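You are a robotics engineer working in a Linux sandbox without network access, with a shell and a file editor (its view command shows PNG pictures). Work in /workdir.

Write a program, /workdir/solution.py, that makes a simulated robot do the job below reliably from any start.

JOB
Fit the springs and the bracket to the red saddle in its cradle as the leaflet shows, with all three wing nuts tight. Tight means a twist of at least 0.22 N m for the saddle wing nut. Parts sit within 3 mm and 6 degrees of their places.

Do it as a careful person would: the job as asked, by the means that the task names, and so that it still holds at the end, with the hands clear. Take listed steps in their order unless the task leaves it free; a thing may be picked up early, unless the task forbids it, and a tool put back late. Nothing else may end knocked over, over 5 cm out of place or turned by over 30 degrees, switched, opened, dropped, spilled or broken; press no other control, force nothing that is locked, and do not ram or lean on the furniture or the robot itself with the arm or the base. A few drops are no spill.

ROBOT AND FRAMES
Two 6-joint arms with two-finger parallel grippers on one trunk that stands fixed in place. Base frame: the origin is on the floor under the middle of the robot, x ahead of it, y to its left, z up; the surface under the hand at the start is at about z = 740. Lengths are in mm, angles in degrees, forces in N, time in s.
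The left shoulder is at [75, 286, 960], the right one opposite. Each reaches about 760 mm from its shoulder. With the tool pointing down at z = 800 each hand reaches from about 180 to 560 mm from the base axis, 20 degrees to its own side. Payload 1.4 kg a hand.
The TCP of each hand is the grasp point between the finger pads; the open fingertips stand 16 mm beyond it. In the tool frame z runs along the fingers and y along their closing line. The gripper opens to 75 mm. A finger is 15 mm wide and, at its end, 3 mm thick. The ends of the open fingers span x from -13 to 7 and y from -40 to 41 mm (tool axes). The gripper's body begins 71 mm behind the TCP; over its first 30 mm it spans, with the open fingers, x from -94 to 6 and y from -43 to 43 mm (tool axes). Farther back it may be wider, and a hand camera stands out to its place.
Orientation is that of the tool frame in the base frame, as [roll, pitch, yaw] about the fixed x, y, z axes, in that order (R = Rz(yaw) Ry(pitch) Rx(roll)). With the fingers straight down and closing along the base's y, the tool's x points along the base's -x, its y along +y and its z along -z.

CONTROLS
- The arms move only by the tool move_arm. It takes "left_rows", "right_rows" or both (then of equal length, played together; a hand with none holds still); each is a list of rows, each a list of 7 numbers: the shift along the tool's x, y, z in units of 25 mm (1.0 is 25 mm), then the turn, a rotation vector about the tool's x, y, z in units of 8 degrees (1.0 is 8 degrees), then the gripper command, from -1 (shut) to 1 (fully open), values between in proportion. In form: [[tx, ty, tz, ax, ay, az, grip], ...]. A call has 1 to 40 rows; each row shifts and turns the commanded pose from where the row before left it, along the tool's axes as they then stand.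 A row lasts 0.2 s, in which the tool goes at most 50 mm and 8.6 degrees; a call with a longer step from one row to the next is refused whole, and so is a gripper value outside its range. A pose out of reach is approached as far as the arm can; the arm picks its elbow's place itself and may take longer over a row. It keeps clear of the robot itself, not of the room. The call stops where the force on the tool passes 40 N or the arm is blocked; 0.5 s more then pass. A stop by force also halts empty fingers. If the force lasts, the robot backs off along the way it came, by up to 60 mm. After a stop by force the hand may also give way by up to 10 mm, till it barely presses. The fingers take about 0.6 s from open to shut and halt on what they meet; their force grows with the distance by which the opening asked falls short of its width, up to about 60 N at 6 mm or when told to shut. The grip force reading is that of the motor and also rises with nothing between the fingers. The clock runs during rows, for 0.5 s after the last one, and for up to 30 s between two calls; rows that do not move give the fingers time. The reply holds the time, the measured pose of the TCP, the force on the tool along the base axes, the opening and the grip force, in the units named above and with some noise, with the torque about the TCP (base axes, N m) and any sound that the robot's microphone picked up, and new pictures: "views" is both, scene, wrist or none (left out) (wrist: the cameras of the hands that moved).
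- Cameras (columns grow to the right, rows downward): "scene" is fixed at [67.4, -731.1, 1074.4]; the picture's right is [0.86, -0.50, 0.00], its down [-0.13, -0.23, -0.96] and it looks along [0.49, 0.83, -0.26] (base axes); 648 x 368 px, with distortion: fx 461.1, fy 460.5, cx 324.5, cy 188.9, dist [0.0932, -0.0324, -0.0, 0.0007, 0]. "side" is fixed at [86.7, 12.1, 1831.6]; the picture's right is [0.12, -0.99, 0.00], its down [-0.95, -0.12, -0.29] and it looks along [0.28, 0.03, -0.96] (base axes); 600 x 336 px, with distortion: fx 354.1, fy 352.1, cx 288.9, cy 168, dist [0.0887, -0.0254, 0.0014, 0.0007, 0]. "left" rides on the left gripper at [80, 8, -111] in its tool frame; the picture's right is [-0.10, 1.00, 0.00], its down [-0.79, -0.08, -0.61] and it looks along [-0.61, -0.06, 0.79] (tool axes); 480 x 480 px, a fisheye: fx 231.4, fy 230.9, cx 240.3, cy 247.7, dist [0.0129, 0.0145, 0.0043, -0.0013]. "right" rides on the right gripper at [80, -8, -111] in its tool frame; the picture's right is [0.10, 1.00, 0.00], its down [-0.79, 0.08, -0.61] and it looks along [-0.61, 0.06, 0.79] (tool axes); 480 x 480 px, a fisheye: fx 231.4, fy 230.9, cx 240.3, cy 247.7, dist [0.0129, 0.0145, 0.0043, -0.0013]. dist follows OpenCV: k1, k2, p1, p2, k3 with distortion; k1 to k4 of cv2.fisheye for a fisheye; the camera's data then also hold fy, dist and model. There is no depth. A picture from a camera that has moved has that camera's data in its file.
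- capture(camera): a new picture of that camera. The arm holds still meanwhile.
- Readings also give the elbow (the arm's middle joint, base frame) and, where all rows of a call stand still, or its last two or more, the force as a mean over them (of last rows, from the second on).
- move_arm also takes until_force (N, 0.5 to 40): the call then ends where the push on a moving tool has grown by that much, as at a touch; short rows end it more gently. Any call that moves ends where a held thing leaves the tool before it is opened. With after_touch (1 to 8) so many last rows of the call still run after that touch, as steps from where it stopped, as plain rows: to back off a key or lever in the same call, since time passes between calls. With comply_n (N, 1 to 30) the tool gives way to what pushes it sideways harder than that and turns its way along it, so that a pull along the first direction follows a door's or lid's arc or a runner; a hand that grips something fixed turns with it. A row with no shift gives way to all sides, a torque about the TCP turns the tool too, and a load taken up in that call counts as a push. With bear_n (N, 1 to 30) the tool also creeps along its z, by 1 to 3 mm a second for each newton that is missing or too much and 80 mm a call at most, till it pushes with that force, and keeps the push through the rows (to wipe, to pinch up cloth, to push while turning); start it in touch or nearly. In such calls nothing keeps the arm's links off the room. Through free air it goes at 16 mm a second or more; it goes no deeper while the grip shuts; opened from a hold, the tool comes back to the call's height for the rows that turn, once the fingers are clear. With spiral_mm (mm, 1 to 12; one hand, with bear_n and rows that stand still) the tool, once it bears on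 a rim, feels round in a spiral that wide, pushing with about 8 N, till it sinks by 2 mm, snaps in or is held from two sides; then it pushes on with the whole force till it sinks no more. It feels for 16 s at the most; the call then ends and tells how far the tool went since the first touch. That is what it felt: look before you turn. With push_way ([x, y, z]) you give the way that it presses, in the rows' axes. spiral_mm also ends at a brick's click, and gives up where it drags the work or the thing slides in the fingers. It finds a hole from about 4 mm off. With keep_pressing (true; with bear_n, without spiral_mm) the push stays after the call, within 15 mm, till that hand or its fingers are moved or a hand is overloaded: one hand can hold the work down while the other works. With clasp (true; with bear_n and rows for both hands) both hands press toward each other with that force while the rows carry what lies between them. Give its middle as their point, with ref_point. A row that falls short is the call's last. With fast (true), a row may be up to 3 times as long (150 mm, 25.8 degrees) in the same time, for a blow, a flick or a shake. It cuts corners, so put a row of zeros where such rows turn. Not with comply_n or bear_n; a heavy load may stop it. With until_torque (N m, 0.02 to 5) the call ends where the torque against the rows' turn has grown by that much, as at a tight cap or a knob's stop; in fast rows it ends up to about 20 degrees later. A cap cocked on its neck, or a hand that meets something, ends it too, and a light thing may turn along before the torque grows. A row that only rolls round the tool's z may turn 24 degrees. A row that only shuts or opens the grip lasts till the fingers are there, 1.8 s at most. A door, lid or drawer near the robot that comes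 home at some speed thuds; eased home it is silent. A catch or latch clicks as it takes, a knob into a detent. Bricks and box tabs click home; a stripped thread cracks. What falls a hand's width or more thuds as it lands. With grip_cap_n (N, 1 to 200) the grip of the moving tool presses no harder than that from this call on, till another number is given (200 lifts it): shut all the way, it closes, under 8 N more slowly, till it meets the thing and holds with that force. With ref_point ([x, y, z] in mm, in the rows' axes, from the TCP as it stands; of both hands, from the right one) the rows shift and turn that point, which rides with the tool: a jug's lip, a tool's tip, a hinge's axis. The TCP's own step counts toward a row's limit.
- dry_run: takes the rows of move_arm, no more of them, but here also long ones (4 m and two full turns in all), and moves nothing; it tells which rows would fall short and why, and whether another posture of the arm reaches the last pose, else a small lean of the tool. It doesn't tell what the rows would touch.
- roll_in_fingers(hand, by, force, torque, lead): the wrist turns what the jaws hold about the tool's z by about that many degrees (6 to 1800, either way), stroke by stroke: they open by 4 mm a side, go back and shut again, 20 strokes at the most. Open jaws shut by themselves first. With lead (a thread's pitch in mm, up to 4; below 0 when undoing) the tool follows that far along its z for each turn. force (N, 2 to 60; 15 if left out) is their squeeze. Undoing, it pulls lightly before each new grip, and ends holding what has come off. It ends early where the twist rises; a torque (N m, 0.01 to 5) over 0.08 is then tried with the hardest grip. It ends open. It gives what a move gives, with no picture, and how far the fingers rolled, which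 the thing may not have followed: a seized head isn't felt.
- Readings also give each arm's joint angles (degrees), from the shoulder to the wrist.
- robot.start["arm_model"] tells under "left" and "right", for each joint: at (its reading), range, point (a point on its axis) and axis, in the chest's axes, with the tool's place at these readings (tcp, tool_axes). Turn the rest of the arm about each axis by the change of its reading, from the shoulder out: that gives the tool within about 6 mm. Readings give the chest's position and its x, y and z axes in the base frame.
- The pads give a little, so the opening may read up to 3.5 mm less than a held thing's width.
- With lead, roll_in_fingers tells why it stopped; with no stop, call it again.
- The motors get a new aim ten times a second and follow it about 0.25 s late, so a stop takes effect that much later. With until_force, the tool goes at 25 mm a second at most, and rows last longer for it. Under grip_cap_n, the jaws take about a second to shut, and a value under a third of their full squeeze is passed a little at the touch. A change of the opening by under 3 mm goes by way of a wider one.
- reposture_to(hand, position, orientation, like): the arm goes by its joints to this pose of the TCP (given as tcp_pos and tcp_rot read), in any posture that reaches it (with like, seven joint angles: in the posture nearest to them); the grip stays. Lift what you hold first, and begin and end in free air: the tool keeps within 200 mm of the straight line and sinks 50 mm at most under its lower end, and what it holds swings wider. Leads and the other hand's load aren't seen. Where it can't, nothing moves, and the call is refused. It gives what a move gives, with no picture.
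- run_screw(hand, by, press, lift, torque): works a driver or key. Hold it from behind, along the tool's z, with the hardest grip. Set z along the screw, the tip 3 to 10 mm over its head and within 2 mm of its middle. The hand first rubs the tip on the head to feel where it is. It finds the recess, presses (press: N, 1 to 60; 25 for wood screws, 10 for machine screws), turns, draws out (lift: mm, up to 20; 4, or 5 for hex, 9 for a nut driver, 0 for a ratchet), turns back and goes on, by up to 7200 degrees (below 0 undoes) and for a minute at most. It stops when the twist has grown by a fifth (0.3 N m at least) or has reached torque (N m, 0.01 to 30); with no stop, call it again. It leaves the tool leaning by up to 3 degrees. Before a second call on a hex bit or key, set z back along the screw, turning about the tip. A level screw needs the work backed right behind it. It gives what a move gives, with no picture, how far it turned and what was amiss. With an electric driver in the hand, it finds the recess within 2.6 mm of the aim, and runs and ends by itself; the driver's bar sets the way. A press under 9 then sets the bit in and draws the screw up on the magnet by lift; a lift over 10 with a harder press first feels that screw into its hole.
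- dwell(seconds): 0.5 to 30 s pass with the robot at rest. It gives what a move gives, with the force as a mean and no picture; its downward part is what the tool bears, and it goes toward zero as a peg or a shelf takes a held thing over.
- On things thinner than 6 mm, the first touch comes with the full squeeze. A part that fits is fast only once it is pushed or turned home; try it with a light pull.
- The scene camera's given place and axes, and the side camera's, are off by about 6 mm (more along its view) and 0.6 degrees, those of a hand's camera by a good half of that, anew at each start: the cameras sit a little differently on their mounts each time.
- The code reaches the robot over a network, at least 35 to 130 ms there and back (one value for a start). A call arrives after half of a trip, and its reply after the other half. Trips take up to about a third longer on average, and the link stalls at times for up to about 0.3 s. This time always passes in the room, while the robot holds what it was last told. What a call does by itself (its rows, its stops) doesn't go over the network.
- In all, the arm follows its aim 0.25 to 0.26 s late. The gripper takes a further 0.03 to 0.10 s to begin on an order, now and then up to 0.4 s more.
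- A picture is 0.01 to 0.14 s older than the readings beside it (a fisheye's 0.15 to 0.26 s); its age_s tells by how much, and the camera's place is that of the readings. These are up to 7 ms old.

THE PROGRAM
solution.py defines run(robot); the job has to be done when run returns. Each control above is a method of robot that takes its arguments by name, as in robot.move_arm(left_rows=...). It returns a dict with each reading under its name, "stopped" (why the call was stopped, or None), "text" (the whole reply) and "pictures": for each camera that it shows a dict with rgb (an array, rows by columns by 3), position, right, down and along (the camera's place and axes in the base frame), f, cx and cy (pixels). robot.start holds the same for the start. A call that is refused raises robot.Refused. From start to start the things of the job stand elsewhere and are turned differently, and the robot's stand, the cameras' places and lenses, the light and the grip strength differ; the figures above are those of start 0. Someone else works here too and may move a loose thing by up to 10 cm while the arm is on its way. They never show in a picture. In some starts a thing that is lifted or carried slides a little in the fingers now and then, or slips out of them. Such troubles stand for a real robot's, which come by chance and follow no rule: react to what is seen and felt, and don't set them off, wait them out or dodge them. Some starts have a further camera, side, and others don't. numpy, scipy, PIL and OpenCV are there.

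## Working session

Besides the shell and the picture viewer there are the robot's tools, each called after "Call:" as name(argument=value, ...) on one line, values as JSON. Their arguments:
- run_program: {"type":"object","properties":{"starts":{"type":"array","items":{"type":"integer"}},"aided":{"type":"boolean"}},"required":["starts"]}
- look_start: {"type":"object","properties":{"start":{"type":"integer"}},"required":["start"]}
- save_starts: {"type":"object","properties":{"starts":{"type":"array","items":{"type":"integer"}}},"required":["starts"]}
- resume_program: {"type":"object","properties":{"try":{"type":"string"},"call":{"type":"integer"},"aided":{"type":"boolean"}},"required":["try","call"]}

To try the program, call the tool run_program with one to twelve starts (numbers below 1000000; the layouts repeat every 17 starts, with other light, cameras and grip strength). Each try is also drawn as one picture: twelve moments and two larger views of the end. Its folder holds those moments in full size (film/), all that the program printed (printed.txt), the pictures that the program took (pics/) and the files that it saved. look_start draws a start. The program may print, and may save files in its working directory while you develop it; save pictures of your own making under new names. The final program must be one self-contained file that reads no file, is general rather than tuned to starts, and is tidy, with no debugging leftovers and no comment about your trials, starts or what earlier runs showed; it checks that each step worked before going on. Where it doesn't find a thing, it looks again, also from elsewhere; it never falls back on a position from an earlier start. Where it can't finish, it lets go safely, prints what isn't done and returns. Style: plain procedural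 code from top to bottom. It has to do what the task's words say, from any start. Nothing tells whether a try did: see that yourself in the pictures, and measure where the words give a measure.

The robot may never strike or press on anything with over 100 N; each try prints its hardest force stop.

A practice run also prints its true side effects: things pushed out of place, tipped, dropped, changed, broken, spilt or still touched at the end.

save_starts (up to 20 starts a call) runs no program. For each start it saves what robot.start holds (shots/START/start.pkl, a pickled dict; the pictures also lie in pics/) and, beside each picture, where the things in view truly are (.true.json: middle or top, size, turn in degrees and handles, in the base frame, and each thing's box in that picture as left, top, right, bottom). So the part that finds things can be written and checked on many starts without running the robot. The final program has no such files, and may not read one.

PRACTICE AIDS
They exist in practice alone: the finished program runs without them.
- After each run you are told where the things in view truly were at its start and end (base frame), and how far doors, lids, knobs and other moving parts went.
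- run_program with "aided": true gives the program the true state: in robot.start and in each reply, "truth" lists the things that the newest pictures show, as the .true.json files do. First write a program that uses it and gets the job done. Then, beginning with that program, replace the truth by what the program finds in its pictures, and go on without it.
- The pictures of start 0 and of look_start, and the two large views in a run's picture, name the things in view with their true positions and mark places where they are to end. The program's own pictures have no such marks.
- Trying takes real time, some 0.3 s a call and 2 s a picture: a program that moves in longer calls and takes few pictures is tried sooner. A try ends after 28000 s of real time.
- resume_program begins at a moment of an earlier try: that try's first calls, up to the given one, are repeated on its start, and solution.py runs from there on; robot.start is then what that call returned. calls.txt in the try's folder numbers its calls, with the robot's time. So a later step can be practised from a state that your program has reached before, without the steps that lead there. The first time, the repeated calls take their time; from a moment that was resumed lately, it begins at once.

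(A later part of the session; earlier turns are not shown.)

```bash
cd /workdir; cat src/70_survey.py src/80_handle.py
```

```text
# ---------------------------------------------------------------- looking round
# Postures of the left arm that look down from high up; the right arm mirrors them.
HIGH_VIEWS = np.array([[-50.0, 20, 85, 60, 0, 0], [-55, 27, 80, 62, -20, 60], [-15, 25, 78, 55, 20, -60],
                       [-10, 10, 95, 60, 0, 0]])
# Closer views, as (x and y in the saddle's frame, distance, tilt, lean to the side, roll).
CLOSE_VIEWS = {"right": [(-90, -450, 190, 0, 0, 0), (40, -470, 200, 10, 15, -50), (200, -400, 190, 20, 0, 0),
                         (220, -290, 190, 20, -10, 35), (60, -300, 170, 10, 0, 0), (0, -330, 190, 0, 20, 70),
                         (-110, -300, 170, 0, -15, -60), (-120, -160, 180, 10, 0, 0), (30, -190, 190, 20, -10, -30),
                         (0, -60, 220, 25, 10, 30)],
               "left": [(0, 330, 230, 0, 0, 0), (20, 300, 230, 15, -15, -60), (0, 80, 200, 0, 15, 60),
                        (40, 60, 190, 20, 0, 0), (-120, 40, 190, 0, -10, -40), (0, -60, 200, 5, -20, -60),
                        (-120, -130, 180, 0, 0, 0), (10, -150, 190, 20, 10, 40), (-70, -280, 190, 15, 0, 0),
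                        (50, -280, 200, 25, -10, -25)]}


def view_posture(hand, target, distance, tilt, side=0, roll=0):
    """The posture nearest to the wished view of the target, or None."""
    heading = heading_to(hand, target)
    sight = rot([0, -15, 0]) @ UP
    costs, poses = [], []
    for more in range(-10, 51, 5):
        for share in (1, 0.5, 0):
            axes = rot(heading * UP) @ rot([side * share, 0, 0]) @ pointing(0, tilt + more, roll * share)
            for farther in range(0, 200, 15):
                costs.append(abs(more) / 10 + farther / 30 + 3 * (1 - share))
                poses.append((target - axes @ (MOUNT[hand][0] + sight * (distance + farther)), axes))
    poses = stack(poses)
    free = (joint_room(hand, poses) > 5) & (np.minimum(*clearance(poses, FULL_OPENING)) > 22)
    free &= inverse(hand, shifted(poses, -arms[hand]["error"][24:]))[:, 2] > STRETCHED_ELBOW - 5
    best = np.where(free, costs, np.inf).argmin()
    return posture(hand, (poses[0][best], poses[1][best])) if free.any() else None


def look_at(robot, hand, target, *view):
    """A list with the picture of the target from this view, empty if the arm can't take it."""
    goal = view_posture(hand, target, *view)
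    if goal is None or not travel(robot, hand, goal, FULL_OPENING):
        return []
    return [take_picture(robot, hand)]


def studs_outline(eye, studs=range(3)):
    """The edges of the studs' ends, as far as no part hides them."""
    outline = []
    for stud in studs:
        top = np.r_[STUDS[stud], STUD_TOP]
        points, tangents, outward, channel = part_outline("stud", eye - top)[0]
        bare = points[:, 2] + STUD_TOP > bench["stacks"][stud]
        outline.append((points[bare] + top, tangents[bare], outward[bare], channel))
    return outline


def place_bench(pictures):
    rough = find_saddle(pictures)
    if rough:
        pose, _ = fit_pose(saddle_outline, rough, pictures, [20, 20, 5, 1e-3, 1e-3, 5], [8, 4, 2, 1.5])
        bench["saddle"] = pose[0] * [1, 1, 0], pose[1]
        bench["frame"] = pose[0] * [1, 1, 0], np.eye(3)
        map_bench()
    return rough


def close_views(robot, offset=0):
    map_obstacles(wary=True)
    return [picture for hand, views in CLOSE_VIEWS.items() for x, y, *view in views
            for picture in look_at(robot, hand, apply(bench["frame"], [x + offset, y + offset, TABLE_TOP]), *view)]


def survey(robot):
    """Look at the bench from many sides, calibrate the arms and find the saddle. Returns the pictures."""
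    pictures = []
    for hand, other, mirror in (("left", "right", 1), ("right", "left", [-1, 1, 1, 1, -1, -1])):
        play(robot, other, paced(other, [arms[other]["aim"], PARKED[other]]))
        for goal in HIGH_VIEWS * mirror:
            play(robot, hand, paced(hand, [arms[hand]["aim"], goal]))
            pictures.append(take_picture(robot, hand))
    if not place_bench(calibrate(pictures, match_features(pictures), (10, 5, 2, 1))):
        return None
    pictures += close_views(robot)
    matches = match_features(pictures)
    place_bench(calibrate(pictures, matches, (10, 5, 2, 1)))
    pictures = calibrate(pictures, matches, (3, 1.5, 0.7, 0.4, 0.4), height_at)
    if not place_bench(pictures):
        return None
    near = [p for p in pictures if np.linalg.norm(p["camera"][0] - bench["frame"][0] - STUD_TOP * UP) < 330]
    bench["saddle"], _ = fit_pose(studs_outline, bench["saddle"], near, [3, 3, 1e-3, 1e-3, 1e-3, 1], [4, 3, 2, 1.5])
    bench["rest"] = bench["saddle"]
    return pictures


def forget(part):
    parts[:] = [other for other in parts if other is not part]


def note_parts(pictures, place=None):
    """Add the parts that the pictures show, round the place or anywhere, to those that are known."""
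    if not any(part["kind"] == "bracket" for part in parts):
        parts.extend(find_bracket(pictures))
    for part in parts:
        if part["kind"] == "bracket" or "stud" in part:
            explain(pictures, part)
    for part in find_parts(pictures, [kind for kind in COUNTS if kind != "bracket" and still_needed(kind)], place):
        part["checked"] = place is not None and np.linalg.norm((middle(part) - place)[:2]) < 40
        same = [other for other in parts if "stud" not in other and np.linalg.norm(middle(other) - middle(part)) < 16]
        if part["checked"] or all(part["support"] > other["support"] for other in same):
            for other in same:
                forget(other)
            parts.append(part)
            log('  found', part['kind'], middle(part), 'tilt', tilt_of(part), 'sup', part['support'], 'area', part['area'], 'rough', 1000 * part['rough'])
    map_obstacles()


@cache
def viewpoints(hand):
    """Tool poses all round the origin, from which the hand's camera sees it, and the camera's places."""
    sights = [rot([aside, up, 0]) @ UP for aside, up in ((0, -15), (0, 5), (-30, -14), (30, -14))]
    poses, eyes = [], []
    for heading, tilt, spin, sight in product(range(0, 360, 20), (20, 35, 50, 63), range(-120, 121, 30), sights):
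        axes = pointing(heading, tilt, spin) @ swing(sight, UP)
        for distance in (125, 150, 180, 220, 270, 330):
            eyes.append(-distance * axes @ sight)
            poses.append((eyes[-1] - axes @ MOUNT[hand][0], axes))
    return stack(poses), np.array(eyes)


def look_round(robot, hand, place, count):
    """Pictures of a place from near by, and from as many sides as can be."""
    poses, eyes = viewpoints(hand)
    poses = shifted(poses, place)
    q = inverse(hand, poses)
    choices = np.flatnonzero((joint_room(hand, poses) > 6) & (q[:, 2] > STRETCHED_ELBOW))
    choices = choices[np.minimum(*clearance((poses[0][choices], poses[1][choices]), FULL_OPENING)) > 18]
    lines = place + eyes[choices, None] * np.linspace(0.2, 1, 30)[:, None]
    hidden = (height_at(lines, bench["blocks"]) > lines[..., 2] - 8).any(1)
    q, eyes = q[choices], eyes[choices]
    cost = np.linalg.norm(eyes, axis=1) + 150 * hidden + np.abs(q[:, 4:]) @ [0.4, 0.15]
    pictures = []
    for _ in range(min(count, len(choices))):
        best = (cost + 0.4 * np.abs(q - arms[hand]["q"]).max(1)).argmin()
        cost += 2.2 * np.maximum(70 - angle(eyes, eyes[best]), 0)
        if travel(robot, hand, posture(hand, (poses[0][choices[best]], poses[1][choices[best]])), FULL_OPENING):
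            pictures.append(take_picture(robot, hand))
    return pictures


def look_closely(robot, place):
    """Look at a place from several sides and note the parts round it."""
    log('LOOK', place)
    map_obstacles(wary=True)
    place = np.r_[place[:2], BOARD_TOP + 8]
    note_parts(look_round(robot, nearest_hand(place), place, 4), place)


def look_again(robot, part):
    forget(part)
    look_closely(robot, middle(part))


def still_needed(kind):
    return COUNTS[kind] - sum(part["kind"] == kind and "stud" in part for part in parts)


def loose_parts(kind):
    """As many loose parts of this kind as are still needed, the most clearly seen first."""
    found = [part for part in parts if part["kind"] == kind and "stud" not in part]
    return sorted(found, key=lambda part: -part["support"])[:still_needed(kind)]


def doubtful(part):
    unsure_kind = part["kind"] in ("spring", "spacer") and 0.011 < part["rough"] < 0.022
    return not part["checked"] and (unsure_kind or part["support"] < 0.33 or not stands_level(part))


# ---------------------------------------------------------------- taking a part and setting it down

def seek(kind, poses, pictures, spread, axes=np.eye(3)):
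    """The best fit of a part to the pictures from these first guesses, the likeliest first: (pose, support)."""
    best = None
    for pose in poses:
        fit = fit_pose(partial(part_outline, kind), pose, pictures, spread, [6, 4, 2, 1.5], axes=axes)
        best = fit if best is None or fit[1] > best[1] + 0.06 else best
        if best[1] > 0.55:
            break
    return best


def see_loose(part, picture):
    """Touch up a loose part's place. Returns whether the picture shows it there, or a close look just has."""
    spin = 2 if part["kind"] in ("nut", "bracket") else 1e-3
    give = 0.3 if part["kind"] == "spring" else 1.0
    pose, support = seek(part["kind"], [part["pose"]], [picture], [give, give, 1e-3, 1e-3, 1e-3, spin])
    log('  loose', part['kind'], pose[0] - part['pose'][0], 'sup', support, true_miss(part['kind'], pose))
    seen = support > 0.28 and np.linalg.norm(pose[0] - part["pose"][0]) < 4.5
    if seen:
        part["pose"] = pose
    return seen or part["checked"]


def held_pose(hand):
    return compose(tool_pose(hand), arms[hand]["held"]["hold"])


def holding(hand, pose):
    """The tool's pose when the held part is at this one."""
    return compose(pose, invert(arms[hand]["held"]["hold"]))


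def still_held(hand):
    return abs(arms[hand]["width"] + 1 - arms[hand]["held"]["width"]) < 5.5


def see_held(hand, picture):
    """Measure how the part sits in the fingers, where it may have slid. Returns whether it shows there."""
    held = arms[hand]["held"]
    closing, pose = picture["tool"][1][:, 1], compose(picture["tool"], held["taken"])
    axes = np.c_[unit(np.cross(closing, UP)), closing, UP]
    guesses = [pose] + [shifted(pose, 5 * axes @ way[[0, 2, 1]]) for way in circle(6)]
    guesses += [turned(pose, by * closing, picture["tool"][0]) for by in (-8, 8, -16, 16)]
    pose, support = seek(held["kind"], guesses, [picture], [2, 1, 0.5, 1, 2, 2], axes)
    hold = compose(invert(picture["tool"]), pose)
    log('  held', held['kind'], 'w', arms[hand]['width'], 'sup', support, hold[0] - held['taken'][0], rotvec(hold[1] @ held['taken'][1].T), true_miss(held['kind'], pose))
    if support > 0.25:
        held["hold"] = hold
    return support > 0.25 and still_held(hand)


def headroom(kind, pose, tool):
    """How far the tool has to rise for the fingers to be well clear of a part."""
    return max(apply(pose, skin(kind, 5))[:, 2].max() - apply(tool, TIP * UP)[2] + 18, HOVER + 5)


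def let_go(robot, hand, opening, rise):
    """Open the fingers where they stand and lift them off."""
    relax(robot, hand)
    arms[hand]["held"] = None
    relax(robot, hand, opening=opening)
    glide(robot, hand, shifted(tool_pose(hand), rise * UP))


def reach_down(robot, hand, tool, touch):
    """Lower the open fingers to this pose, if need be till they touch the bench, and shut them."""
    settle(robot, hand, shifted(tool, 15 * UP), 3)
    settle(robot, hand, shifted(tool, 8 * UP), 1.5)
    glide(robot, hand, shifted(tool, -3 * touch * UP), 20)
    if touch:
        follow(robot, hand, [shifted(tool, -3 * UP)], -2 * UP)
    log('  down', tool_pose(hand)[0] - tool[0], arms[hand]['force'], 'trim', arms[hand]['trim'])
    relax(robot, hand, -1.5 * touch * UP)
    set_fingers(robot, hand, 0)


def take(robot, part, grip):
    """Pick a part up. If that fails, the hand ends empty and the part is looked for again."""
    hand, from_part = grip["hand"], compose(invert(part["pose"]), grip["tool"])
    rise = headroom(part["kind"], part["pose"], grip["tool"])
    if (travel(robot, hand, posture(hand, shifted(grip["tool"], rise * UP)), grip["opening"])
            and see_loose(part, take_picture(robot, hand))):
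        tool = compose(part["pose"], from_part)
        tool = tool if joint_room(hand, tool) > 0 else grip["tool"]
        reach_down(robot, hand, tool, grip["touch"])
        log('  shut', arms[hand]['width'], grip['width'], tool_pose(hand)[0] - tool[0], arms[hand]['force'])
        position, axes = compose(invert(tool_pose(hand)), compose(tool, grip["hold"]))
        hold = np.array([position[0], grip["hold"][0][1], position[2]]), axes
        held = arms[hand]["held"] = dict(grip, kind=part["kind"], hold=hold, taken=hold, tool=tool, level=stands_level(part))
        if still_held(hand):
            glide(robot, hand, shifted(tool, HOVER * UP))
            log('  lifted', tool_pose(hand)[0] - tool[0], arms[hand]['force'])
            if see_held(hand, take_picture(robot, hand)):
                held["taken"] = held["hold"]
                forget(part)
                map_obstacles()
                return True
            if arms[hand]["width"] > 1:
                glide(robot, hand, tool, 20)
        failed_grips.append(tool)
        let_go(robot, hand, max(grip["opening"], arms[hand]["width"] + 6), rise)
    look_again(robot, part)
    return False


def lose(robot, hand):
    """The part has left the fingers: look for it under the hand."""
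    log('LOST')
    place = held_pose(hand)[0]
    let_go(robot, hand, arms[hand]["held"]["opening"], max(STUD_TOP + 15 - place[2], 5))
    look_closely(robot, place)


def carry(robot, hand, tool):
    """Take the held part through free air. Returns whether it is still in the fingers."""
    for _ in range(2):
        if travel(robot, hand, posture(hand, tool)) or not still_held(hand):
            break
    return still_held(hand)


def set_down(robot, hand, stud):
    """Stand the held part on the bench within easy reach, or else put it back where it was."""
    held = arms[hand]["held"]
    kind = held["kind"]
    if not still_held(hand):
        return lose(robot, hand)
    tool = staging(kind, [held], stud)[2] or held["tool"]
    log('SET DOWN', kind, tool[0], posture(hand, tool))
    if not carry(robot, hand, shifted(tool, HOVER * UP)):
        return lose(robot, hand)
    glide(robot, hand, shifted(tool, 7 * UP))
    glide(robot, hand, shifted(tool, -3 * UP), 20)
    part = {"kind": kind, "pose": held_pose(hand), "support": 1.0, "checked": False, "rough": 0}
    log('  set', part['pose'][0], tilt_of(part), arms[hand]['force'])
    let_go(robot, hand, held["opening"], headroom(kind, part["pose"], tool))
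    if angle(part["pose"][1][:, 2], UP) < 8 and held["level"]:
        parts.append(dict(part, pose=toppled(kind, part["pose"], height_at(part["pose"][0]))))
        return map_obstacles()
    return look_closely(robot, middle(part))


def rake(robot, part, hand, tool, way):
    """Drag a part toward the arm with the shut fingertips."""
    log('RAKE', part['kind'], middle(part), posture(hand, tool), apply(tool, TIP * UP) - middle(part))
    failed_grips.append(tool)
    if travel(robot, hand, posture(hand, shifted(tool, HOVER * UP)), 0):
        settle(robot, hand, shifted(tool, 12 * UP), 2)
        glide(robot, hand, shifted(tool, -3 * UP), 15)
        log('  landed', tool_pose(hand)[0] - tool[0], arms[hand]['force'])
        follow(robot, hand, straight(shifted(tool, -3 * UP), shifted(tool, RAKE * way - 3 * UP), 25), -UP)
        log('  raked', tool_pose(hand)[0] - tool[0], arms[hand]['force'])
        let_go(robot, hand, 0, HOVER + 10)
    forget(part)
    look_closely(robot, middle(part) + 0.6 * RAKE * way)
```

```bash
cd /workdir; cat src/85_fit.py src/90_job.py dev/rec.py
```

```text
# ---------------------------------------------------------------- fitting a part to the saddle

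def hidden_by(picture, part):
    """The picture without what this part covers."""
    return dict(picture, open=picture["open"] & ~cv2.dilate(silhouette(picture, part), np.ones((3, 3))))


def see_saddle(pictures, studs, rim, spread):
    """The saddle's pose, from the ends of these studs and, if so told, its rim; it can shift a little in its cradle."""
    def outline(eye):
        washers = [(points + [*STUDS[stud], SEATS["washer"]], *rest) for stud in studs if bench["stacks"][stud] == SEATS["nut"]
                   for points, *rest in part_outline("washer", eye - [*STUDS[stud], SEATS["washer"]])]
        return saddle_outline(eye)[:rim] + studs_outline(eye, studs) + washers

    across = swing(UP, stud_top(studs[0]) - pictures[0]["camera"][0])
    best = 0.22, bench["rest"]
    for offset in [np.zeros(3), *([] if rim else 3 * circle(6))]:
        pose, support = fit_pose(outline, shifted(bench["rest"], across @ offset), pictures, spread,
                                 [6, 4, 2, 1.5] if rim else [3, 2, 1.5], bench["rest"])
        best = max(best, (support - 0.025 * np.linalg.norm(pose[0] - bench["rest"][0]), pose), key=lambda fit: fit[0])
    log('  saddle', best[1][0] - bench['rest'][0], rotvec(best[1][1])[2], 'sup', best[0])
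    return best[1]


def see_stud(hand, picture, stud):
    """Find the stud anew, as this hand sees it from here past the part that it holds."""
    held = arms[hand]["held"]
    picture = hidden_by(picture, {"kind": held["kind"], "pose": compose(picture["tool"], held["hold"])})
    if held["kind"] == "bracket":
        bench["saddle"] = see_saddle([picture], range(3), True, [1, 1, 0.5, 1e-3, 1e-3, 0.5])
    else:
        bench["saddle"] = see_saddle([picture], [stud], False, [1, 1, 0.6, 1e-3, 1e-3, 1e-3])


def on_stud(hand, stud, axes, rise, slide=0.0, tip=0.0):
    """The tool's pose with the held part's hole so high over the stud's top, slid toward its low
    side, and tipped by this share of its angle."""
    held = arms[hand]["held"]
    hole, low, by = held["threading"]
    level = stud_top(stud) + axes @ (slide * low - hole) + rise * UP, axes
    return holding(hand, tipped(level, hole, low, tip * by))


def hole_offset(hand, stud):
    return apply(tool_pose(hand), working_point(hand)) - stud_top(stud)


def catch_stud(robot, hand, stud, at, depth, tip=0.0):
    """Land the tipped part on the stud and wiggle it along till the stud meets the low side of its
    hole; then level it and let it sink. Returns whether it went down over the stud."""
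    settle(robot, hand, at(11, 3.5, 1), 3)
    settle(robot, hand, at(6, 3.5, 1), 1.2)
    glide(robot, hand, at(-4, 3.5, 1), 15)
    landed, back = max(hole_offset(hand, stud)[2], -3), at(0)[0] - at(0, 1)[0]
    log('  landed', hole_offset(hand, stud) @ np.c_[-back, np.cross(back, UP), UP], arms[hand]['force'], 'trim', arms[hand]['trim'])
    sliding, levelling = np.linspace(0, 1, 13), np.linspace(0, 1, 8)[1:]
    poses = [at(landed - 2, 3.5 * (1 - t), 1) for t in sliding] + [at(landed - 2 - 5 * t, 0, 1 - t * (1 - tip)) for t in levelling]
    pushes = [4 * t * back + 1.5 * np.sin(6 * np.pi * t) * np.cross(UP, back) for t in sliding]
    follow(robot, hand, poses, np.array(pushes + [(4 - 2.5 * t ** 8) * back for t in levelling]) - 1.3 * UP)
    log('  level', hole_offset(hand, stud) @ np.c_[-back, np.cross(back, UP), UP], arms[hand]['force'])
    if np.linalg.norm(hole_offset(hand, stud)[:2]) > 10:
        return False
    glide(robot, hand, shifted(at(-depth, 0, tip), hole_offset(hand, stud) * [0.5, 0.5, 0]), 15, push=-UP)
    log('  sunk', hole_offset(hand, stud), arms[hand]['force'])
    return hole_offset(hand, stud)[2] < -5.5


def lower_to_seat(robot, hand, stud, home):
    """Take the part down its stud, and rub it to and fro so that it finds its seat."""
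    seat = (SEATS[arms[hand]["held"]["kind"]] - STUD_TOP) * UP
    glide(robot, hand, home, 35)
    for force in (1.2, 2.2):
        log('  lowered', hole_offset(hand, stud) - seat, arms[hand]['force'], arms[hand]['width'])
        if hole_offset(hand, stud)[2] < seat[2] + 1.5:
            break
        rubs = np.repeat(np.vstack([force * circle(4)[[0, 2, 1, 3]], np.zeros(3)]), 3, axis=0)
        follow(robot, hand, [home] * len(rubs), rubs - UP)
        log('  rubbed', hole_offset(hand, stud) - seat, arms[hand]['force'], arms[hand]['width'])
    return hole_offset(hand, stud)[2] < 0.4 * seat[2]


def fit_tube(robot, hand, stud, at):
    seat = SEATS["spring"] - STUD_TOP
    settle(robot, hand, at(5), 2)
    settle(robot, hand, at(seat + 20), 3)
    settle(robot, hand, at(seat + 12), 1.2)
    return lower_to_seat(robot, hand, stud, at(seat - 1))


def fit_ring(robot, hand, stud, at):
    if not catch_stud(robot, hand, stud, at, 13):
        return False
    seat = SEATS[arms[hand]["held"]["kind"]] - STUD_TOP
    return lower_to_seat(robot, hand, stud, shifted(at(seat - 1), hole_offset(hand, stud) * [0.5, 0.5, 0]))


def fit_bracket(robot, hand, stud, at):
    """Catch the nose stud, then swing the bracket about it till the rear holes drop over theirs."""
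    seat = SEATS["bracket"] - STUD_TOP
    if not catch_stud(robot, hand, stud, at, -seat, 0.42):
        return False
    offset, back = hole_offset(hand, stud) * [0.5, 0.5, 0], at(0)[0] - at(0, 1)[0]

    def swung(tip, by):
        return turned(shifted(at(seat, 0, tip), offset), by * UP, stud_top(stud))

    for pull, tip in ((1.5, 0.23), (0, 0.17)):
        swings = [swung(tip, 4 * min(1, 0.4 + t / 2) * np.sin(2 * np.pi * t)) for t in np.linspace(0, 2, 33)]
        follow(robot, hand, [swung(0.32, 0)] + swings, pull * back - UP)
        glide(robot, hand, swung(-0.05, 0), 15, push=-UP)
        holes = apply(held_pose(hand), np.c_[STUDS - POST, np.zeros(3)])
        log('  rear', (holes - [stud_top(i) for i in range(3)]).ravel(), arms[hand]['force'], arms[hand]['torque'])
        if holes[:, 2].max() < stud_top(stud)[2] - 7.5:
            return True
    return False


def fit_nut(robot, hand, stud, at):
    """Press the nut on the stud and give it a part of a turn. It has taken if a light pull doesn't lift it."""
    settle(robot, hand, at(10), 3)
    settle(robot, hand, at(5), 0.8)
    glide(robot, hand, at(-6), 15)
    landed, axis = tool_pose(hand), held_pose(hand)[0]
    log('  landed', hole_offset(hand, stud), arms[hand]['force'])
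    follow(robot, hand, [turned(shifted(landed, -UP), -by * UP, axis) for by in np.linspace(0, NUT_START, 12)], -2.5 * UP)
    pressed = tool_pose(hand)
    log('  turned', hole_offset(hand, stud), arms[hand]['force'], arms[hand]['torque'])
    glide(robot, hand, shifted(pressed, 8 * UP), 15)
    lifted = tool_pose(hand)[0][2] - pressed[0][2]
    log('  pulled', lifted, arms[hand]['force'])
    if lifted > 4.5:
        return False
    glide(robot, hand, pressed, 15)
    return True


def see_fitted(robot, hand, kind, stud, axes):
    """Check from two sides that a part sits on its stud as it should, and note it as fitted."""
    place = np.r_[POST if kind == "bracket" else STUDS[stud], STUD_TOP if kind == "nut" else SEATS[kind]]
    part, stacks = {"kind": kind, "pose": (apply(bench["rest"], place), axes), "stud": stud}, list(bench["stacks"])
    parts.append(part)
    for under in range(3) if kind == "bracket" else [stud]:
        bench["stacks"][under] = place[2] + (PLATE_THICKNESS if kind == "bracket" else height_of(kind))
    map_obstacles(wary=True)
    pictures = look_round(robot, hand, np.maximum(middle(part), [-np.inf, -np.inf, 790]), 2)
    fitted = len(pictures) > 0
    if fitted:
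        bench["saddle"] = bench["rest"] = see_saddle(pictures, range(3), True, [2, 2, 1e-3, 1e-3, 1e-3, 1])
        seat = apply(bench["rest"], place), axes
        guesses = [seat, shifted(seat, 6 * UP)] + [shifted(seat, 5 * (way + UP)) for way in circle(5)]
        pose, support = seek(kind, guesses, pictures, [3, 3, 3, 3, 3, 5 if kind in ("nut", "bracket") else 1e-3])
        off, tilt = pose[0] - seat[0], angle(pose[1][:, 2], UP)
        fitted = support > 0.22 and np.linalg.norm(off[:2]) < 3.3 and off[2] < 3.6 and tilt < (2 if kind == "bracket" else 6)
        part["pose"] = seat[0], rot(yaw_of(pose) * UP)
        log('FITTED' if fitted else 'NOT FITTED', kind, stud, off, 'tilt', tilt, 'sup', support, true_miss(kind, pose))
    if not fitted:
        forget(part)
        bench["stacks"] = stacks
    map_obstacles()
    return fitted


def take_back(robot, hand, held, tool, rise):
    """Grip a part again where the fingers let it go. Returns whether it was there."""
    map_obstacles(wary=True)
    if travel(robot, hand, posture(hand, shifted(tool, rise * UP)), held["opening"]):
        reach_down(robot, hand, tool, False)
        arms[hand]["held"] = held
        if still_held(hand):
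            return True
        let_go(robot, hand, held["opening"], rise)
    return False


def put_on(robot, hand, stud):
    """Fit the held part on its stud. If that fails, the part ends on the bench and the hand empty."""
    held = arms[hand]["held"]
    kind = held["kind"]
    fit = {"spring": fit_tube, "spacer": fit_tube, "bracket": fit_bracket, "nut": fit_nut}.get(kind, fit_ring)
    map_obstacles(stud_top(stud))
    score, (_, axes) = fitting(hand, kind, held["hold"], held["opening"], stud)
    map_obstacles()
    held["threading"] = threading(kind, held["hold"])
    log('PUT ON', kind, stud, score, posture(hand, on_stud(hand, stud, axes, 0)))
    ready = np.isfinite(score) and carry(robot, hand, on_stud(hand, stud, axes, 28))
    for aside in np.vstack([np.zeros((2, 3)), 2.5 * circle(4)]) if ready else ():
        tool = on_stud(hand, stud, axes, 17, 0, 1)
        sight = stud_top(stud) - apply(tool, MOUNT[hand][0])
        clear = BANDS[kind][0] + 9 + 15 * np.linalg.norm(sight[:2]) / min(sight[2], -1)
        glide(robot, hand, shifted(tool, max(clear, 0) * unit(sight * [1, 1, 0])), 60)
        picture = take_picture(robot, hand)
        if not see_held(hand, picture):
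            break
        see_stud(hand, picture, stud)
        axes = bench["saddle"][1] if kind == "bracket" else axes
        if fit(robot, hand, stud, lambda *place: shifted(on_stud(hand, stud, axes, *place), aside)) or not still_held(hand):
            tool, pose = tool_pose(hand), held_pose(hand)
            rise = max(headroom(kind, pose, tool), STUD_TOP + 18 - apply(tool, TIP * UP)[2])
            let_go(robot, hand, held["opening"], rise)
            if see_fitted(robot, hand, kind, stud, rot(yaw_of(pose) * UP)):
                return True
            if kind == "nut" or not take_back(robot, hand, held, tool, rise):
                look_closely(robot, stud_top(stud))
                return False
        log('  RETRY')
        relax(robot, hand)
        glide(robot, hand, shifted(tool_pose(hand), (18 - hole_offset(hand, stud)[2]) * UP), 30)
    bench["saddle"] = bench["rest"]
    set_down(robot, hand, stud)
    return False


# ---------------------------------------------------------------- tightening a wing nut

TIGHT = 0.45


def tighten(robot, nut):
    """Run the nut down stroke by stroke, and pull it tight. Returns whether it took the twist."""
    stud, plan = nut["stud"], wrenching(nut["stud"])
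    log('TIGHTEN', stud, plan)
    if plan is None:
        return False
    hand, tilt, least, greatest = plan
    arm, wings, run_down, yaw = arms[hand], yaw_of(nut["pose"]), NUT_START, greatest

    def place():
        return stud_top(stud) - min(run_down * PITCH / 360, STUD_TOP - SEATS["nut"]) * UP

    def sweep(start, end, step):
        return [over_nut(place(), y, tilt) for y in np.linspace(start, end, int(abs(end - start) / step) + 2)[1:]]

    def hand_yaw():
        return least + (yaw_of((None, tool_pose(hand)[1] @ pointing(least, tilt).T)) + 90) % 360 - 90

    crank = [over_nut(place() + 17 * rot((wings + 90 - by) * UP)[:, 0] + (11 - by * PITCH / 360) * UP, (least + greatest) / 2, tilt)
             for by in range(0, 5 * 360 + 1, 20)]
    travel(robot, hand, posture(hand, shifted(crank[0], HOVER * UP)), 0)
    settle(robot, hand, crank[0], 2)
    for first in range(0, len(crank) - 1, 30):
        follow(robot, hand, crank[first:first + 31])
        log('  crank', tool_pose(hand)[0] - crank[first + 30][0], arm['force'])
    glide(robot, hand, shifted(crank[-1], HOVER * UP))
    wings, run_down = wings + 60, run_down + 5 * 360 - 60
    travel(robot, hand, posture(hand, shifted(over_nut(place(), yaw, tilt), (HOVER + 5) * UP)), NUT_OPENING)
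    for stroke in range(60):
        if True:
            picture = take_picture(robot, hand)
            pose, support = seek("nut", [(place(), rot((wings + by) * UP)) for by in (0, 20, -20, 45, -45, 70, -70, 90)], [picture],
                                 [1.5, 1.5, 0.5, 1e-3, 1e-3, 8])
            log('  nut', pose[0] - place(), (yaw_of(pose) - wings + 90) % 180 - 90, 'sup', support, true_miss('nut', pose))
            if support > 0.25:
                wings, bench["saddle"] = yaw_of(pose), shifted(bench["saddle"], (pose[0] - place()) * [1, 1, 0])
        start = greatest + 20 - (greatest + 20 - wings) % 90
        askew, start = max(start - greatest, 0), min(start, greatest)
        if stroke == 0:
            follow(robot, hand, [shifted(pose, HOVER * UP) for pose in sweep(yaw, start, 8.2)])
            glide(robot, hand, over_nut(place(), start, tilt))
        else:
            follow(robot, hand, sweep(yaw, start, 8.2))
        width = set_fingers(robot, hand, 0, grip_cap_n=30)
        yaw = start = hand_yaw()
        off = tool_pose(hand)[0] - over_nut(place(), yaw, tilt)[0]
        for _ in range(4):
            near_seat = run_down + yaw - least > 5.5 * 360
            free = follow(robot, hand, sweep(yaw, least, 2.5 if near_seat else 8.2), -UP, until_torque=0.25)
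            run_down, yaw = run_down + yaw - hand_yaw(), hand_yaw()
            log('  stroke', stroke, 'w', width, 'by', start - yaw, 'short', yaw - least, 'turns', run_down / 360, off, arm['force'], arm['torque'][2])
            if free and arm["torque"][2] < 0.25:
                break
            if pull_tight(robot, hand, place()):
                let_go(robot, hand, NUT_OPENING, HOVER)
                set_fingers(robot, hand, NUT_OPENING, grip_cap_n=200)
                nut["pose"] = place(), rot((wings + hand_yaw() - start) * UP)
                return True
            yaw = hand_yaw()
            if yaw < least + 3:
                break
        wings += yaw - start
        set_fingers(robot, hand, NUT_OPENING)
        if run_down > 10 * 360:
            break
    let_go(robot, hand, NUT_OPENING, HOVER)
    set_fingers(robot, hand, NUT_OPENING, grip_cap_n=200)
    return False


def pull_tight(robot, hand, axis):
    """Twist the gripped nut on in small steps, till the wrist bears the twist of a tight nut."""
    start = tool_pose(hand)
    for by in np.arange(1.5, 9, 1.0):
        follow(robot, hand, [turned(start, -by * UP, axis)] * 3)
        log('    twist', by, rotvec(tool_pose(hand)[1] @ start[1].T)[2], arms[hand]['torque'], arms[hand]['width'])
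        if arms[hand]["torque"][2] > TIGHT:
            return True
    return False


# ---------------------------------------------------------------- the job
# The leaflet's steps, as (part, stud).
STEPS = ([("pad", stud) for stud in range(3)] + [("spring", 0), ("spring", 1), ("spacer", NOSE)]
         + [("cup", 0), ("cup", 1), ("bracket", NOSE)] + list(product(("washer", "nut"), range(3))))


def make_room(robot, part, stud):
    """Bring a part that the fingers can't take nearer, or else clear away what stands round it."""
    plan = raking(part)
    if plan:
        return rake(robot, part, *plan)
    others = [other for other in parts if other is not part and "stud" not in other]
    for other in sorted(others, key=lambda other: np.linalg.norm(middle(other) - middle(part)) - 4 * middle(other)[2])[:3]:
        grip = plan_for(other, stud, -50)[1]
        if grip:
            log('CLEAR', other['kind'], middle(other))
            return take(robot, other, grip) and set_down(robot, grip["hand"], stud)
    return look_again(robot, part)


def fit_part(robot, kind, stud):
    """Get a part of this kind onto the stud. Returns whether it is there."""
    detour, searches = 8.5, [0, 40, -40]
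    for attempt in range(1, 15):
        for part in [part for part in parts if "stud" not in part and doubtful(part)]:
            if (part["kind"] == kind or {kind, part["kind"]} == {"spring", "spacer"}) and any(p is part for p in parts):
                look_again(robot, part)
        if not loose_parts(kind) or attempt % 6 == 0:
            if not searches:
                break
            log('SEARCH', kind)
            note_parts(close_views(robot, searches.pop(0)))
            continue
        score, grip, direct, part = max(((*plan_for(part, stud, detour), part) for part in loose_parts(kind)),
                                    key=lambda plan: plan[0])
        log('PLAN', kind, stud, middle(part), 'tilt', tilt_of(part), *([grip['hand'], 'grip', grip['score'], 'lean', np.degrees(np.arcsin(-grip['tool'][1][2, 0])), 'w', grip['width'], direct, score] if grip else []))
        if grip is None:
            make_room(robot, part, stud)
        elif take(robot, part, grip):
            if direct and put_on(robot, grip["hand"], stud):
                return True
            if not direct:
                set_down(robot, grip["hand"], stud)
                detour += 6
    return False


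def prepare(robot):
    take_readings(robot.start)
    for hand in HANDS:
        set_aim(robot, hand, arms[hand]["q"])
    pictures = survey(robot)
    if pictures:
        dump(kind='cal', error={h: arms[h]['error'] for h in HANDS}, frame=bench['frame'], saddle=bench['saddle'])
        note_parts(pictures)
    return bool(pictures)


def main(robot):
    todo = list(STEPS)
    if prepare(robot):
        checkpoint(todo)
        while todo and fit_part(robot, *todo[0]) and (todo[0][0] != "nut" or tighten(robot, parts[-1])):
            todo.pop(0)
            checkpoint(todo)
        for hand in HANDS:
            travel(robot, hand, PARKED[hand], FULL_OPENING)
    if todo:
        print("Not done:", ", ".join(f"{kind} on stud {stud + 1}" for kind, stud in todo))
    log('LEFT', len(todo))
# dev recorder: wraps the robot, logs every call to log.pkl (append mode) and log.txt
import pickle, time, traceback, types
np.set_printoptions(suppress=True, precision=2, linewidth=250)
REC = {'n': 0, 'clock': 0, 'truth': [], 't0': time.time(), 'pics': 0}
LIMIT, STEP_LIMIT, RESUME = 3000, 260, None
def log(*a):
    with open('log.txt', 'a') as f: print('[%d %.0f]' % (REC['n'], REC['clock']), *[('%.2f' % x if isinstance(x, (float, np.floating)) else x) for x in a], file=f)
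def dump(**e):
    with open('log.pkl', 'ab') as f: pickle.dump(dict(e, n=REC['n']), f)
def note_truth(T):
    for t in T or []:
        REC['truth'] = [k for k in REC['truth'] if not (k['name'] == t['name'] and np.abs(np.array(k['centre']) - t['centre']).max() < 8)] + [t]
_take_picture, _play = take_picture, play
def take_picture(robot, hand):
    p = _take_picture(robot, hand); REC['pics'] += 1; p['n'] = REC['n']
    dump(kind='pic', hand=hand, shot=REC['shot'], q=p['q'], slack=p['slack'], width=p['width'], truth=REC['now'], error=arms[hand]['error'].copy())
    return p
def play(robot, hand, path, opening=None, **o):
    r = _play(robot, hand, path, opening, **o)
    dump(kind='move', hand=hand, **{k: arms[hand][k] for k in ('q', 'aim', 'width', 'force', 'torque')})
    return r
def recorded(robot):
    def wrap(name):
        def f(**k):
            if time.time() - REC['t0'] > LIMIT or REC['n'] - REC.get('mark', 0) > STEP_LIMIT: raise TimeoutError('dev cap')
            r = getattr(robot, name)(**k); REC['n'] += 1; REC['last'] = r
            REC['clock'] = r.get('clock', REC['clock'])
            if name == 'capture':
                REC['shot'] = r['pictures'][k['camera']]; REC['now'] = r.get('truth'); note_truth(r.get('truth'))
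            elif r.get('stopped'): log('STOPPED', r['stopped'])
            if name != 'capture':
                for l in r['text'].split('\n'):
                    if 'sound' in l or 'thud' in l or 'click' in l or 'crack' in l or 'short' in l: log('TEXT', l)
            return r
        return f
    note_truth(robot.start.get('truth'))
    return types.SimpleNamespace(start=robot.start, Refused=robot.Refused, **{n: wrap(n) for n in ('move_arm', 'capture', 'dwell', 'roll_in_fingers', 'reposture_to', 'dry_run')})
def run(robot):
    if RESUME: resume(*RESUME)
    try: main(recorded(robot))
    except TimeoutError: log('CAP')
    except Exception: log(traceback.format_exc()); print(traceback.format_exc()[-600:])
    log('END real %.0f s, pics %d' % (time.time() - REC['t0'], REC['pics']))
KIND={'rubber pad':'pad','coil spring':'spring','nose spacer':'spacer','spring cup':'cup','saddle bracket':'bracket','saddle washer':'washer','saddle wing nut':'nut'}
def true_miss(kind,pose):
    c=apply(pose,[0,-22.5*(kind=='bracket'),height_of(kind)/2]);T=[t for t in REC.get('now') or [] if KIND.get(t['name'])==kind]
    if not T: return ''
    t=min(T,key=lambda t:np.linalg.norm(t['centre']-c))
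    return 'TRUE %s z%d t%d/%.0f'%((t['centre']-c).round().astype(int).tolist(),t['foot_top_z'][0],t['tilt'],tilt_of(dict(kind=kind,pose=pose)))
def checkpoint(todo):
    REC['mark']=REC['n']
    dump(kind='state',arms=arms,parts=parts,todo=todo,bench={k:bench[k] for k in ('frame','saddle','rest','stacks')})
def resume(run,n):
    global prepare
    with open(f'/workdir/runs/{run}/log.pkl','rb') as f:
        while True:
            e=pickle.load(f)
            if e['kind']=='state' and e['n']==n: break
    arms.update(e['arms']);parts[:]=e['parts'];STEPS[:]=e['todo'];bench.update(e['bench']);map_bench();map_obstacles();REC['n']=REC['mark']=n
    dump(kind='cal', error={h: arms[h]['error'] for h in HANDS}, frame=bench['frame'], saddle=bench['saddle'])
    prepare=lambda robot:True
```

```bash
cd /workdir; cat dev/t_fake.py dev/fake.py dev/lib.py dev/t_find.py dev/brief.py dev/seg.py dev/pics.py
```

```text
import sys;sys.path.insert(0,'/workdir/dev')
exec(open('/workdir/dev/lib.py').read())
for f in ['rec.py','fake.py']: exec(compile(open('/workdir/dev/'+f).read(),f,'exec'))
os.chdir('/workdir/tmp');[os.path.exists(f) and os.remove(f) for f in ('log.txt','log.pkl')]
D=sys.argv[1] if len(sys.argv)>1 else '007_start42'
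PICS=good_pics(D);dump=lambda **k:0
survey=lambda robot:list(PICS)
def seek(kind,poses,*a): return poses[0],.8
_take=take;W={'w':0}
def take(robot,part,grip): W['w']=grip['width']-1;return _take(robot,part,grip)
_look=look_closely
def look_closely(robot,place):
    if 'looked' not in W: _look(robot,place);W['looked']=1
    if 'last' in W: p=W.pop('last');parts.append(dict(p,checked=True));map_obstacles()
def look_again(robot,part): forget(part);W['last']=part;look_closely(robot,middle(part))
_let=let_go
def let_go(robot,hand,*a):
    h=arms[hand]['held']
    if h: W['last']=dict(kind=h['kind'],pose=(np.r_[held_pose(hand)[0][:2],height_at(held_pose(hand)[0])],np.eye(3)),support=.7,rough=0)
    _let(robot,hand,*a)
leaning=lambda *a:np.zeros(6)
FRICTION=FRICTION*0.01
_fn=fit_nut
def fit_nut(*a): _fn(*a);return True
_tg=tighten
def tighten(robot,nut): _tg(robot,nut);pull_tight(robot,'left',nut['pose'][0]);return True
run(fake_robot())
# crude offline stand-in to catch plain bugs: replays one picture, arm follows its aim exactly
import types
def fake_robot(run='006_start24'):
    L=load(run);shots={e['hand']:e['shot'] for e in L if e['kind']=='pic'}
    st={h:[forward(h,PARKED[h]),75.] for h in HANDS}
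    def reply():
        r={'stopped':None,'text':'','clock':0}
        for h in HANDS:
            r.update({h+'_tcp_pos':st[h][0][0],h+'_tcp_rot':Rotation.from_matrix(st[h][0][1]).as_euler('xyz',degrees=True),h+'_gripper_width':max(st[h][1],W['w']),h+'_wrist_force':[0,0,0],h+'_wrist_torque':[0,0,0],h+'_grip_force':0,h+'_joint angles':[0]*7})
        return r
    def move_arm(**k):
        for h in HANDS:
            for row in k.get(h+'_rows',[]):
                row=np.array(row);assert np.isfinite(row).all();st[h]=[compose(st[h][0],(row[:3]*25,rot(row[3:6]*8))),(row[6]+1)*37.5]
        return reply()
    def capture(camera): return {'pictures':{camera:shots[camera]},'truth':[]}
    return types.SimpleNamespace(start=reply(),Refused=KeyError,move_arm=move_arm,capture=capture,dwell=lambda **k:reply(),reposture_to=lambda **k:reply(),dry_run=lambda **k:reply(),roll_in_fingers=lambda **k:reply())
def fake_survey(robot,run='006_start24'):
    L=load(run);P=pics_of(L,0,59);take_readings(robot.start)
    for a in arms.values(): a['aim']=a['q']
    for p in P: note_truth(p['truth'])
    bench['saddle']=bench['frame'];map_obstacles();return P
import pickle,glob,time,sys,json,os
for _f in sorted(glob.glob('/workdir/src/*.py')): exec(compile(open(_f).read(),_f,'exec'))
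np.set_printoptions(suppress=True, precision=2, linewidth=200)
def rd(r,h): return np.array(r[h+'_tcp_pos'],float),Rotation.from_euler('xyz',r[h+'_tcp_rot'],degrees=True).as_matrix()
def old_pics(s,cal=True,run='004'):
    L=pickle.load(open(f'/workdir/runs/{run}_start{s}/log.pkl','rb'));P=[];T={}
    for h in HANDS: arms[h]['error']=pickle.load(open(f'/workdir/tmp/cal{s}.pkl','rb'))[h] if cal else USUAL_ERROR.copy()
    for e in L:
        h=e['hand'];q=inverse(h,rd(e['read'],h));P.append(make_picture(h,e['pic'],q,np.tanh((inverse(h,e['cmd'])-q)/.1),e['read'][h+'_gripper_width']))
        for t in e['truth']:
            if not any(k[0]==t['name'] and np.abs(np.array(k[1])-t['centre']).max()<4 for k in T): T[(t['name'],tuple(t['centre']))]=t
    return P,list(T.values())
def grid_img(ims,cols):
    ims=list(ims)
    while len(ims)%cols: ims.append(ims[0]*0)
    return np.vstack([np.hstack(ims[i:i+cols]) for i in range(0,len(ims),cols)])
def zoom(p,X,size,n=600):
    e=p['camera'][0];d=unit(np.array(X,float)-e);r=unit(np.cross(d,UP));dn=np.cross(d,r)
    u=np.linspace(-size/2,size/2,n);g=X+u[None,:,None]*r+u[:,None,None]*dn
    return np.ascontiguousarray(sample(p['rgb'],project(p,g),cv2.INTER_LANCZOS4)[...,::-1])
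def ortho(P,low,high,z,step=1.0,power=4):
    g=level_grid(low,high,z,step);acc=0;ws=1e-30
    for p in P:
        px=project(p,g);d=g-p['camera'][0];r=np.linalg.norm(d,axis=-1)
        w=sample(cv2.erode(p['open'],np.ones((9,9))),px,cv2.INTER_NEAREST)*((-d[...,2]/r)/(r/200))**power
        acc=acc+sample(p['rgb'],px,cv2.INTER_CUBIC)*w[...,None];ws=ws+w
    return np.ascontiguousarray(np.uint8(acc/ws[...,None])[...,::-1])
def layout(s):
    T=[]
    for f in sorted(glob.glob(f'/workdir/shots/{s%17}/pics/*.true.json')):
        for t in json.load(open(f))['things']:
            if not any(k['name']==t['name'] and np.abs(np.array(k['centre'])-t['centre']).max()<4 for k in T): T.append(t)
    return T
def load(d):
    L=[]
    with open(f'/workdir/runs/{d}/log.pkl','rb') as f:
        while True:
            try: L.append(pickle.load(f))
            except Exception: return L
def pics_of(L,lo=0,hi=10**9):
    c=[e for e in L if e['kind']=='cal'];P=[]
    if c: bench['frame']=c[0]['frame'];bench['saddle']=bench['rest']=c[0].get('saddle',c[0]['frame']);map_bench()
    for e in L:
        if e['kind']=='pic' and lo<=e['n']<=hi:
            arms[e['hand']]['error']=c[0]['error'][e['hand']] if c and e['n']<=c[0]['n'] else e['error']
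            p=make_picture(e['hand'],e['shot'],e['q'],e['slack'] if 'slack' in e else np.tanh(e['lag']/.1),e['width']);p['truth']=e['truth'];p['n']=e['n'];P.append(p)
    return P
def good_pics(d):
    f=f'/workdir/tmp/good_{d}.pkl'
    if d[:3]=='004': P=old_pics(int(d[9:]),False)[0][::1]
    else:
        L=load(d);c=[e for e in L if e['kind']=='cal'];P=pics_of(L,0,c[0]['n'] if c else 59)
    if not os.path.exists(f):
        if d[:3]=='004': keep=set(np.random.default_rng(0).permutation(len(P))[:32]);Q=[p for i,p in enumerate(P) if i in keep]
        else: Q=P
        for h in HANDS: arms[h]['error']=USUAL_ERROR.copy()
        for p in Q: locate_picture(p)
        calibrate(Q,match_features(Q),(10,5,2,1));m=match_features(Q);place_bench(calibrate(Q,m,(5,2,1)));G=calibrate(Q,m,(3,1.5,.7,.4,.4),height_at);place_bench(G)
        near=[p for p in G if np.linalg.norm(p["camera"][0]-bench["frame"][0]-STUD_TOP*UP)<330]
        bench["saddle"],_=fit_pose(studs_outline,bench["saddle"],near,[3,3,1e-3,1e-3,1e-3,1],[4,3,2,1.5])
        pickle.dump(dict(good=[i for i,p in enumerate(P) if any(p is g for g in G)],error={h:arms[h]['error'] for h in HANDS},frame=bench['frame'],saddle=bench['saddle']),open(f,'wb'))
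    c=pickle.load(open(f,'rb'));bench.update(frame=c['frame'],saddle=c['saddle'],rest=c['saddle']);map_bench()
    for h in HANDS: arms[h]['error']=c['error'][h]
    P=[P[i] for i in c['good']]
    for p in P: locate_picture(p)
    return P
ALL=['006_start17','006_start18','006_start24','006_start27','004_start22','004_start29']+[f'007_start{s}' for s in (35,36,37,38,40,42,43,45,47,48,49,50)]
def log(*a): pass
def scatter(sets,xl,yl,n=300,title=''):
    im=np.full((n,n,3),255,np.uint8);px=lambda x,y:(int((x-xl[0])/(xl[1]-xl[0])*n),int(n-(y-yl[0])/(yl[1]-yl[0])*n))
    st=lambda l:min((1e-1,.2,.5,1,2,5,10,20,50,100),key=lambda s:abs((l[1]-l[0])/s-6))
    for g in np.arange(np.ceil(xl[0]/st(xl))*st(xl),xl[1],st(xl)): cv2.line(im,px(g,yl[0]),px(g,yl[1]),(210,)*3);cv2.putText(im,'%g'%round(g,2),(px(g,0)[0],n-2),0,.3,(0,0,0))
    for g in np.arange(np.ceil(yl[0]/st(yl))*st(yl),yl[1],st(yl)): cv2.line(im,px(xl[0],g),px(xl[1],g),(210,)*3);cv2.putText(im,'%g'%round(g,2),(0,px(0,g)[1]),0,.3,(0,0,0))
    for i,(x,y) in enumerate(sets):
        for a,b in zip(x,y): cv2.circle(im,px(np.clip(a,*xl),np.clip(b,*yl)),1,[(255,0,0),(0,150,0),(0,0,255),(200,0,200),(0,160,200),(0,0,0)][i%6],-1)
    cv2.putText(im,title,(30,12),0,.45,(0,0,0));im[0]=im[:,0]=0
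    return im
import sys;sys.path.insert(0,'dev')
from lib import *
exec(open('dev/aid.py').read())
LAY=pickle.load(open('tmp/layouts.pkl','rb'))
V='-v' in sys.argv
A=[a for a in sys.argv[1:] if a[0]!='-']
for d in (ALL[int(A[0])::2] if A[0] in '01' else A):
    P=good_pics(d);T=[t for t in LAY[int(d.split('start')[1])%17] if 'block' not in t['name']];t0=time.time();DBG.clear();parts.clear()
    note_parts(P);F=list(parts)
    pickle.dump(F,open(f'tmp/parts_{d}.pkl','wb'))
    out=['== %s %.1f s'%(d,time.time()-t0)];used=set();errs=[]
    sh=lambda g:'%s%s t%.0f g%.0f s%.2f'%(g['kind'],middle(g).round().astype(int).tolist(),tilt_of(g),g.get('area',0),g['support'])
    for g in F:
        i=min(range(len(T)),key=lambda i:np.linalg.norm(T[i]['centre']-middle(g)));t=T[i];c=apply(g['pose'],[0,-22.5*(g['kind']=='bracket'),height_of(g['kind'])/2]);e=np.linalg.norm(t['centre']-c)
        tl=tilt_of(g);tl=min(tl,180-tl) if g['kind'] in('spring','spacer','washer') else tl
        ok=KIND[t['name']][:2]==g['kind'][:2] and e<6 and abs(tl-t['tilt'])<7
        if e<15: used.add(i)
        if e<15 and g['kind'] in('spring','spacer'): out[0]+=' %s:%.3f'%(t['name'][-6:-3],g['rough'])
        if ok: errs.append(g['support'])
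        if V or not ok:
            pl=[p for p,k in DBG if isinstance(k,dict) and k['pose'] is g['pose']]
            out.append('  '+sh(g)+(' TRUE %s %s %d'%(KIND[t['name']],t['centre'],t['tilt']) if e<25 else ' FALSE')+' | '+'; '.join('%s t%.0f g%.0f s%.2f'%(k['kind'],tilt_of(k),k['area'],k['support']) for p,k in DBG if pl and p is pl[0] and isinstance(k,dict) and k is not g and e<25))
    out+=['  MISSED %s %s'%(t['name'],t['centre']) for i,t in enumerate(T) if i not in used]
    out[0]+=' min support %.2f'%min(errs)
    print('\n'.join(out),flush=True)
import sys,re
for d in sys.argv[1:]:
    o=[]
    for l in open(f'/workdir/runs/{d}/log.txt'):
        w=l.replace('[',' ').replace(']',' ').split()
        if len(w)<3: continue
        k=w[2]
        if k=='PLAN': o.append(' %s:%s%s%s'%(w[0],w[3][:3],w[4],'' if 'True' in w else '>' if 'False' in w else '?'))
        elif k=='FITTED': o.append('+')
        elif k=='END': o.append(' END %ss/%ss'%(w[1],w[4]))
        elif k in('CAP','RETRY','LOOK','NOT','LOST','RAKE','CLEAR','SEARCH','STOPPED','SET','TIGHTEN','Traceback','TIGHT','LEFT'): o.append({'RETRY':'r','LOOK':'L','NOT':'N','SET':'d','TIGHTEN':'t','TIGHT':'T','LEFT':' left%s'%w[-1],'STOPPED':'' if 'torque' in l else '!'}.get(k,'(%s)'%k))
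    print(d[4:],re.sub('r{3,}',lambda m:'r%d'%len(m[0]),''.join(o)))
# python dev/seg.py RUN from to [regex] [width]
import sys,re,signal;signal.signal(signal.SIGPIPE,signal.SIG_DFL)
for l in open(f'/workdir/runs/{sys.argv[1]}/log.txt'):
    m=re.match(r'\[(\d+) \d+\] *',l)
    if not m or not int(sys.argv[2])<=int(m[1])<=int(sys.argv[3]) or (len(sys.argv)>4 and not re.search(sys.argv[4],l)): continue
    l=re.sub(r'-?\d+\.\d*',lambda m:('%.0f'%float(m[0]) if abs(float(m[0]))>=40 else '%.1f'%float(m[0]) if abs(float(m[0]))>=1 else m[0].replace('0.','.',1).rstrip('.-') or '0'),l[m.end():])
    print(m[1],re.sub(r'\[ | \]',lambda m:m[0].strip(),re.sub(r' +',' ',l.rstrip()))[:int(sys.argv[5]) if len(sys.argv)>5 else 150])
# python dev/pics.py cols scale RUN n n n RUN n ...
import sys;sys.path.insert(0,'dev')
from lib import *
ims=[]
for a in sys.argv[3:]:
    if 'start' in a: L={e['n']:e['shot']['rgb'] for e in load(a) if e['kind']=='pic'};run=a;continue
    n=min(L,key=lambda k:abs(k-int(a)));im=cv2.resize(np.ascontiguousarray(L[n][...,::-1]),None,fx=float(sys.argv[2]),fy=float(sys.argv[2]),interpolation=cv2.INTER_AREA)
    cv2.putText(im,f'{run[9:]} {n}',(2,14),0,.5,(255,255,0));ims.append(im)
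cv2.imwrite('tmp/a.png',grid_img(ims,int(sys.argv[1])))
```

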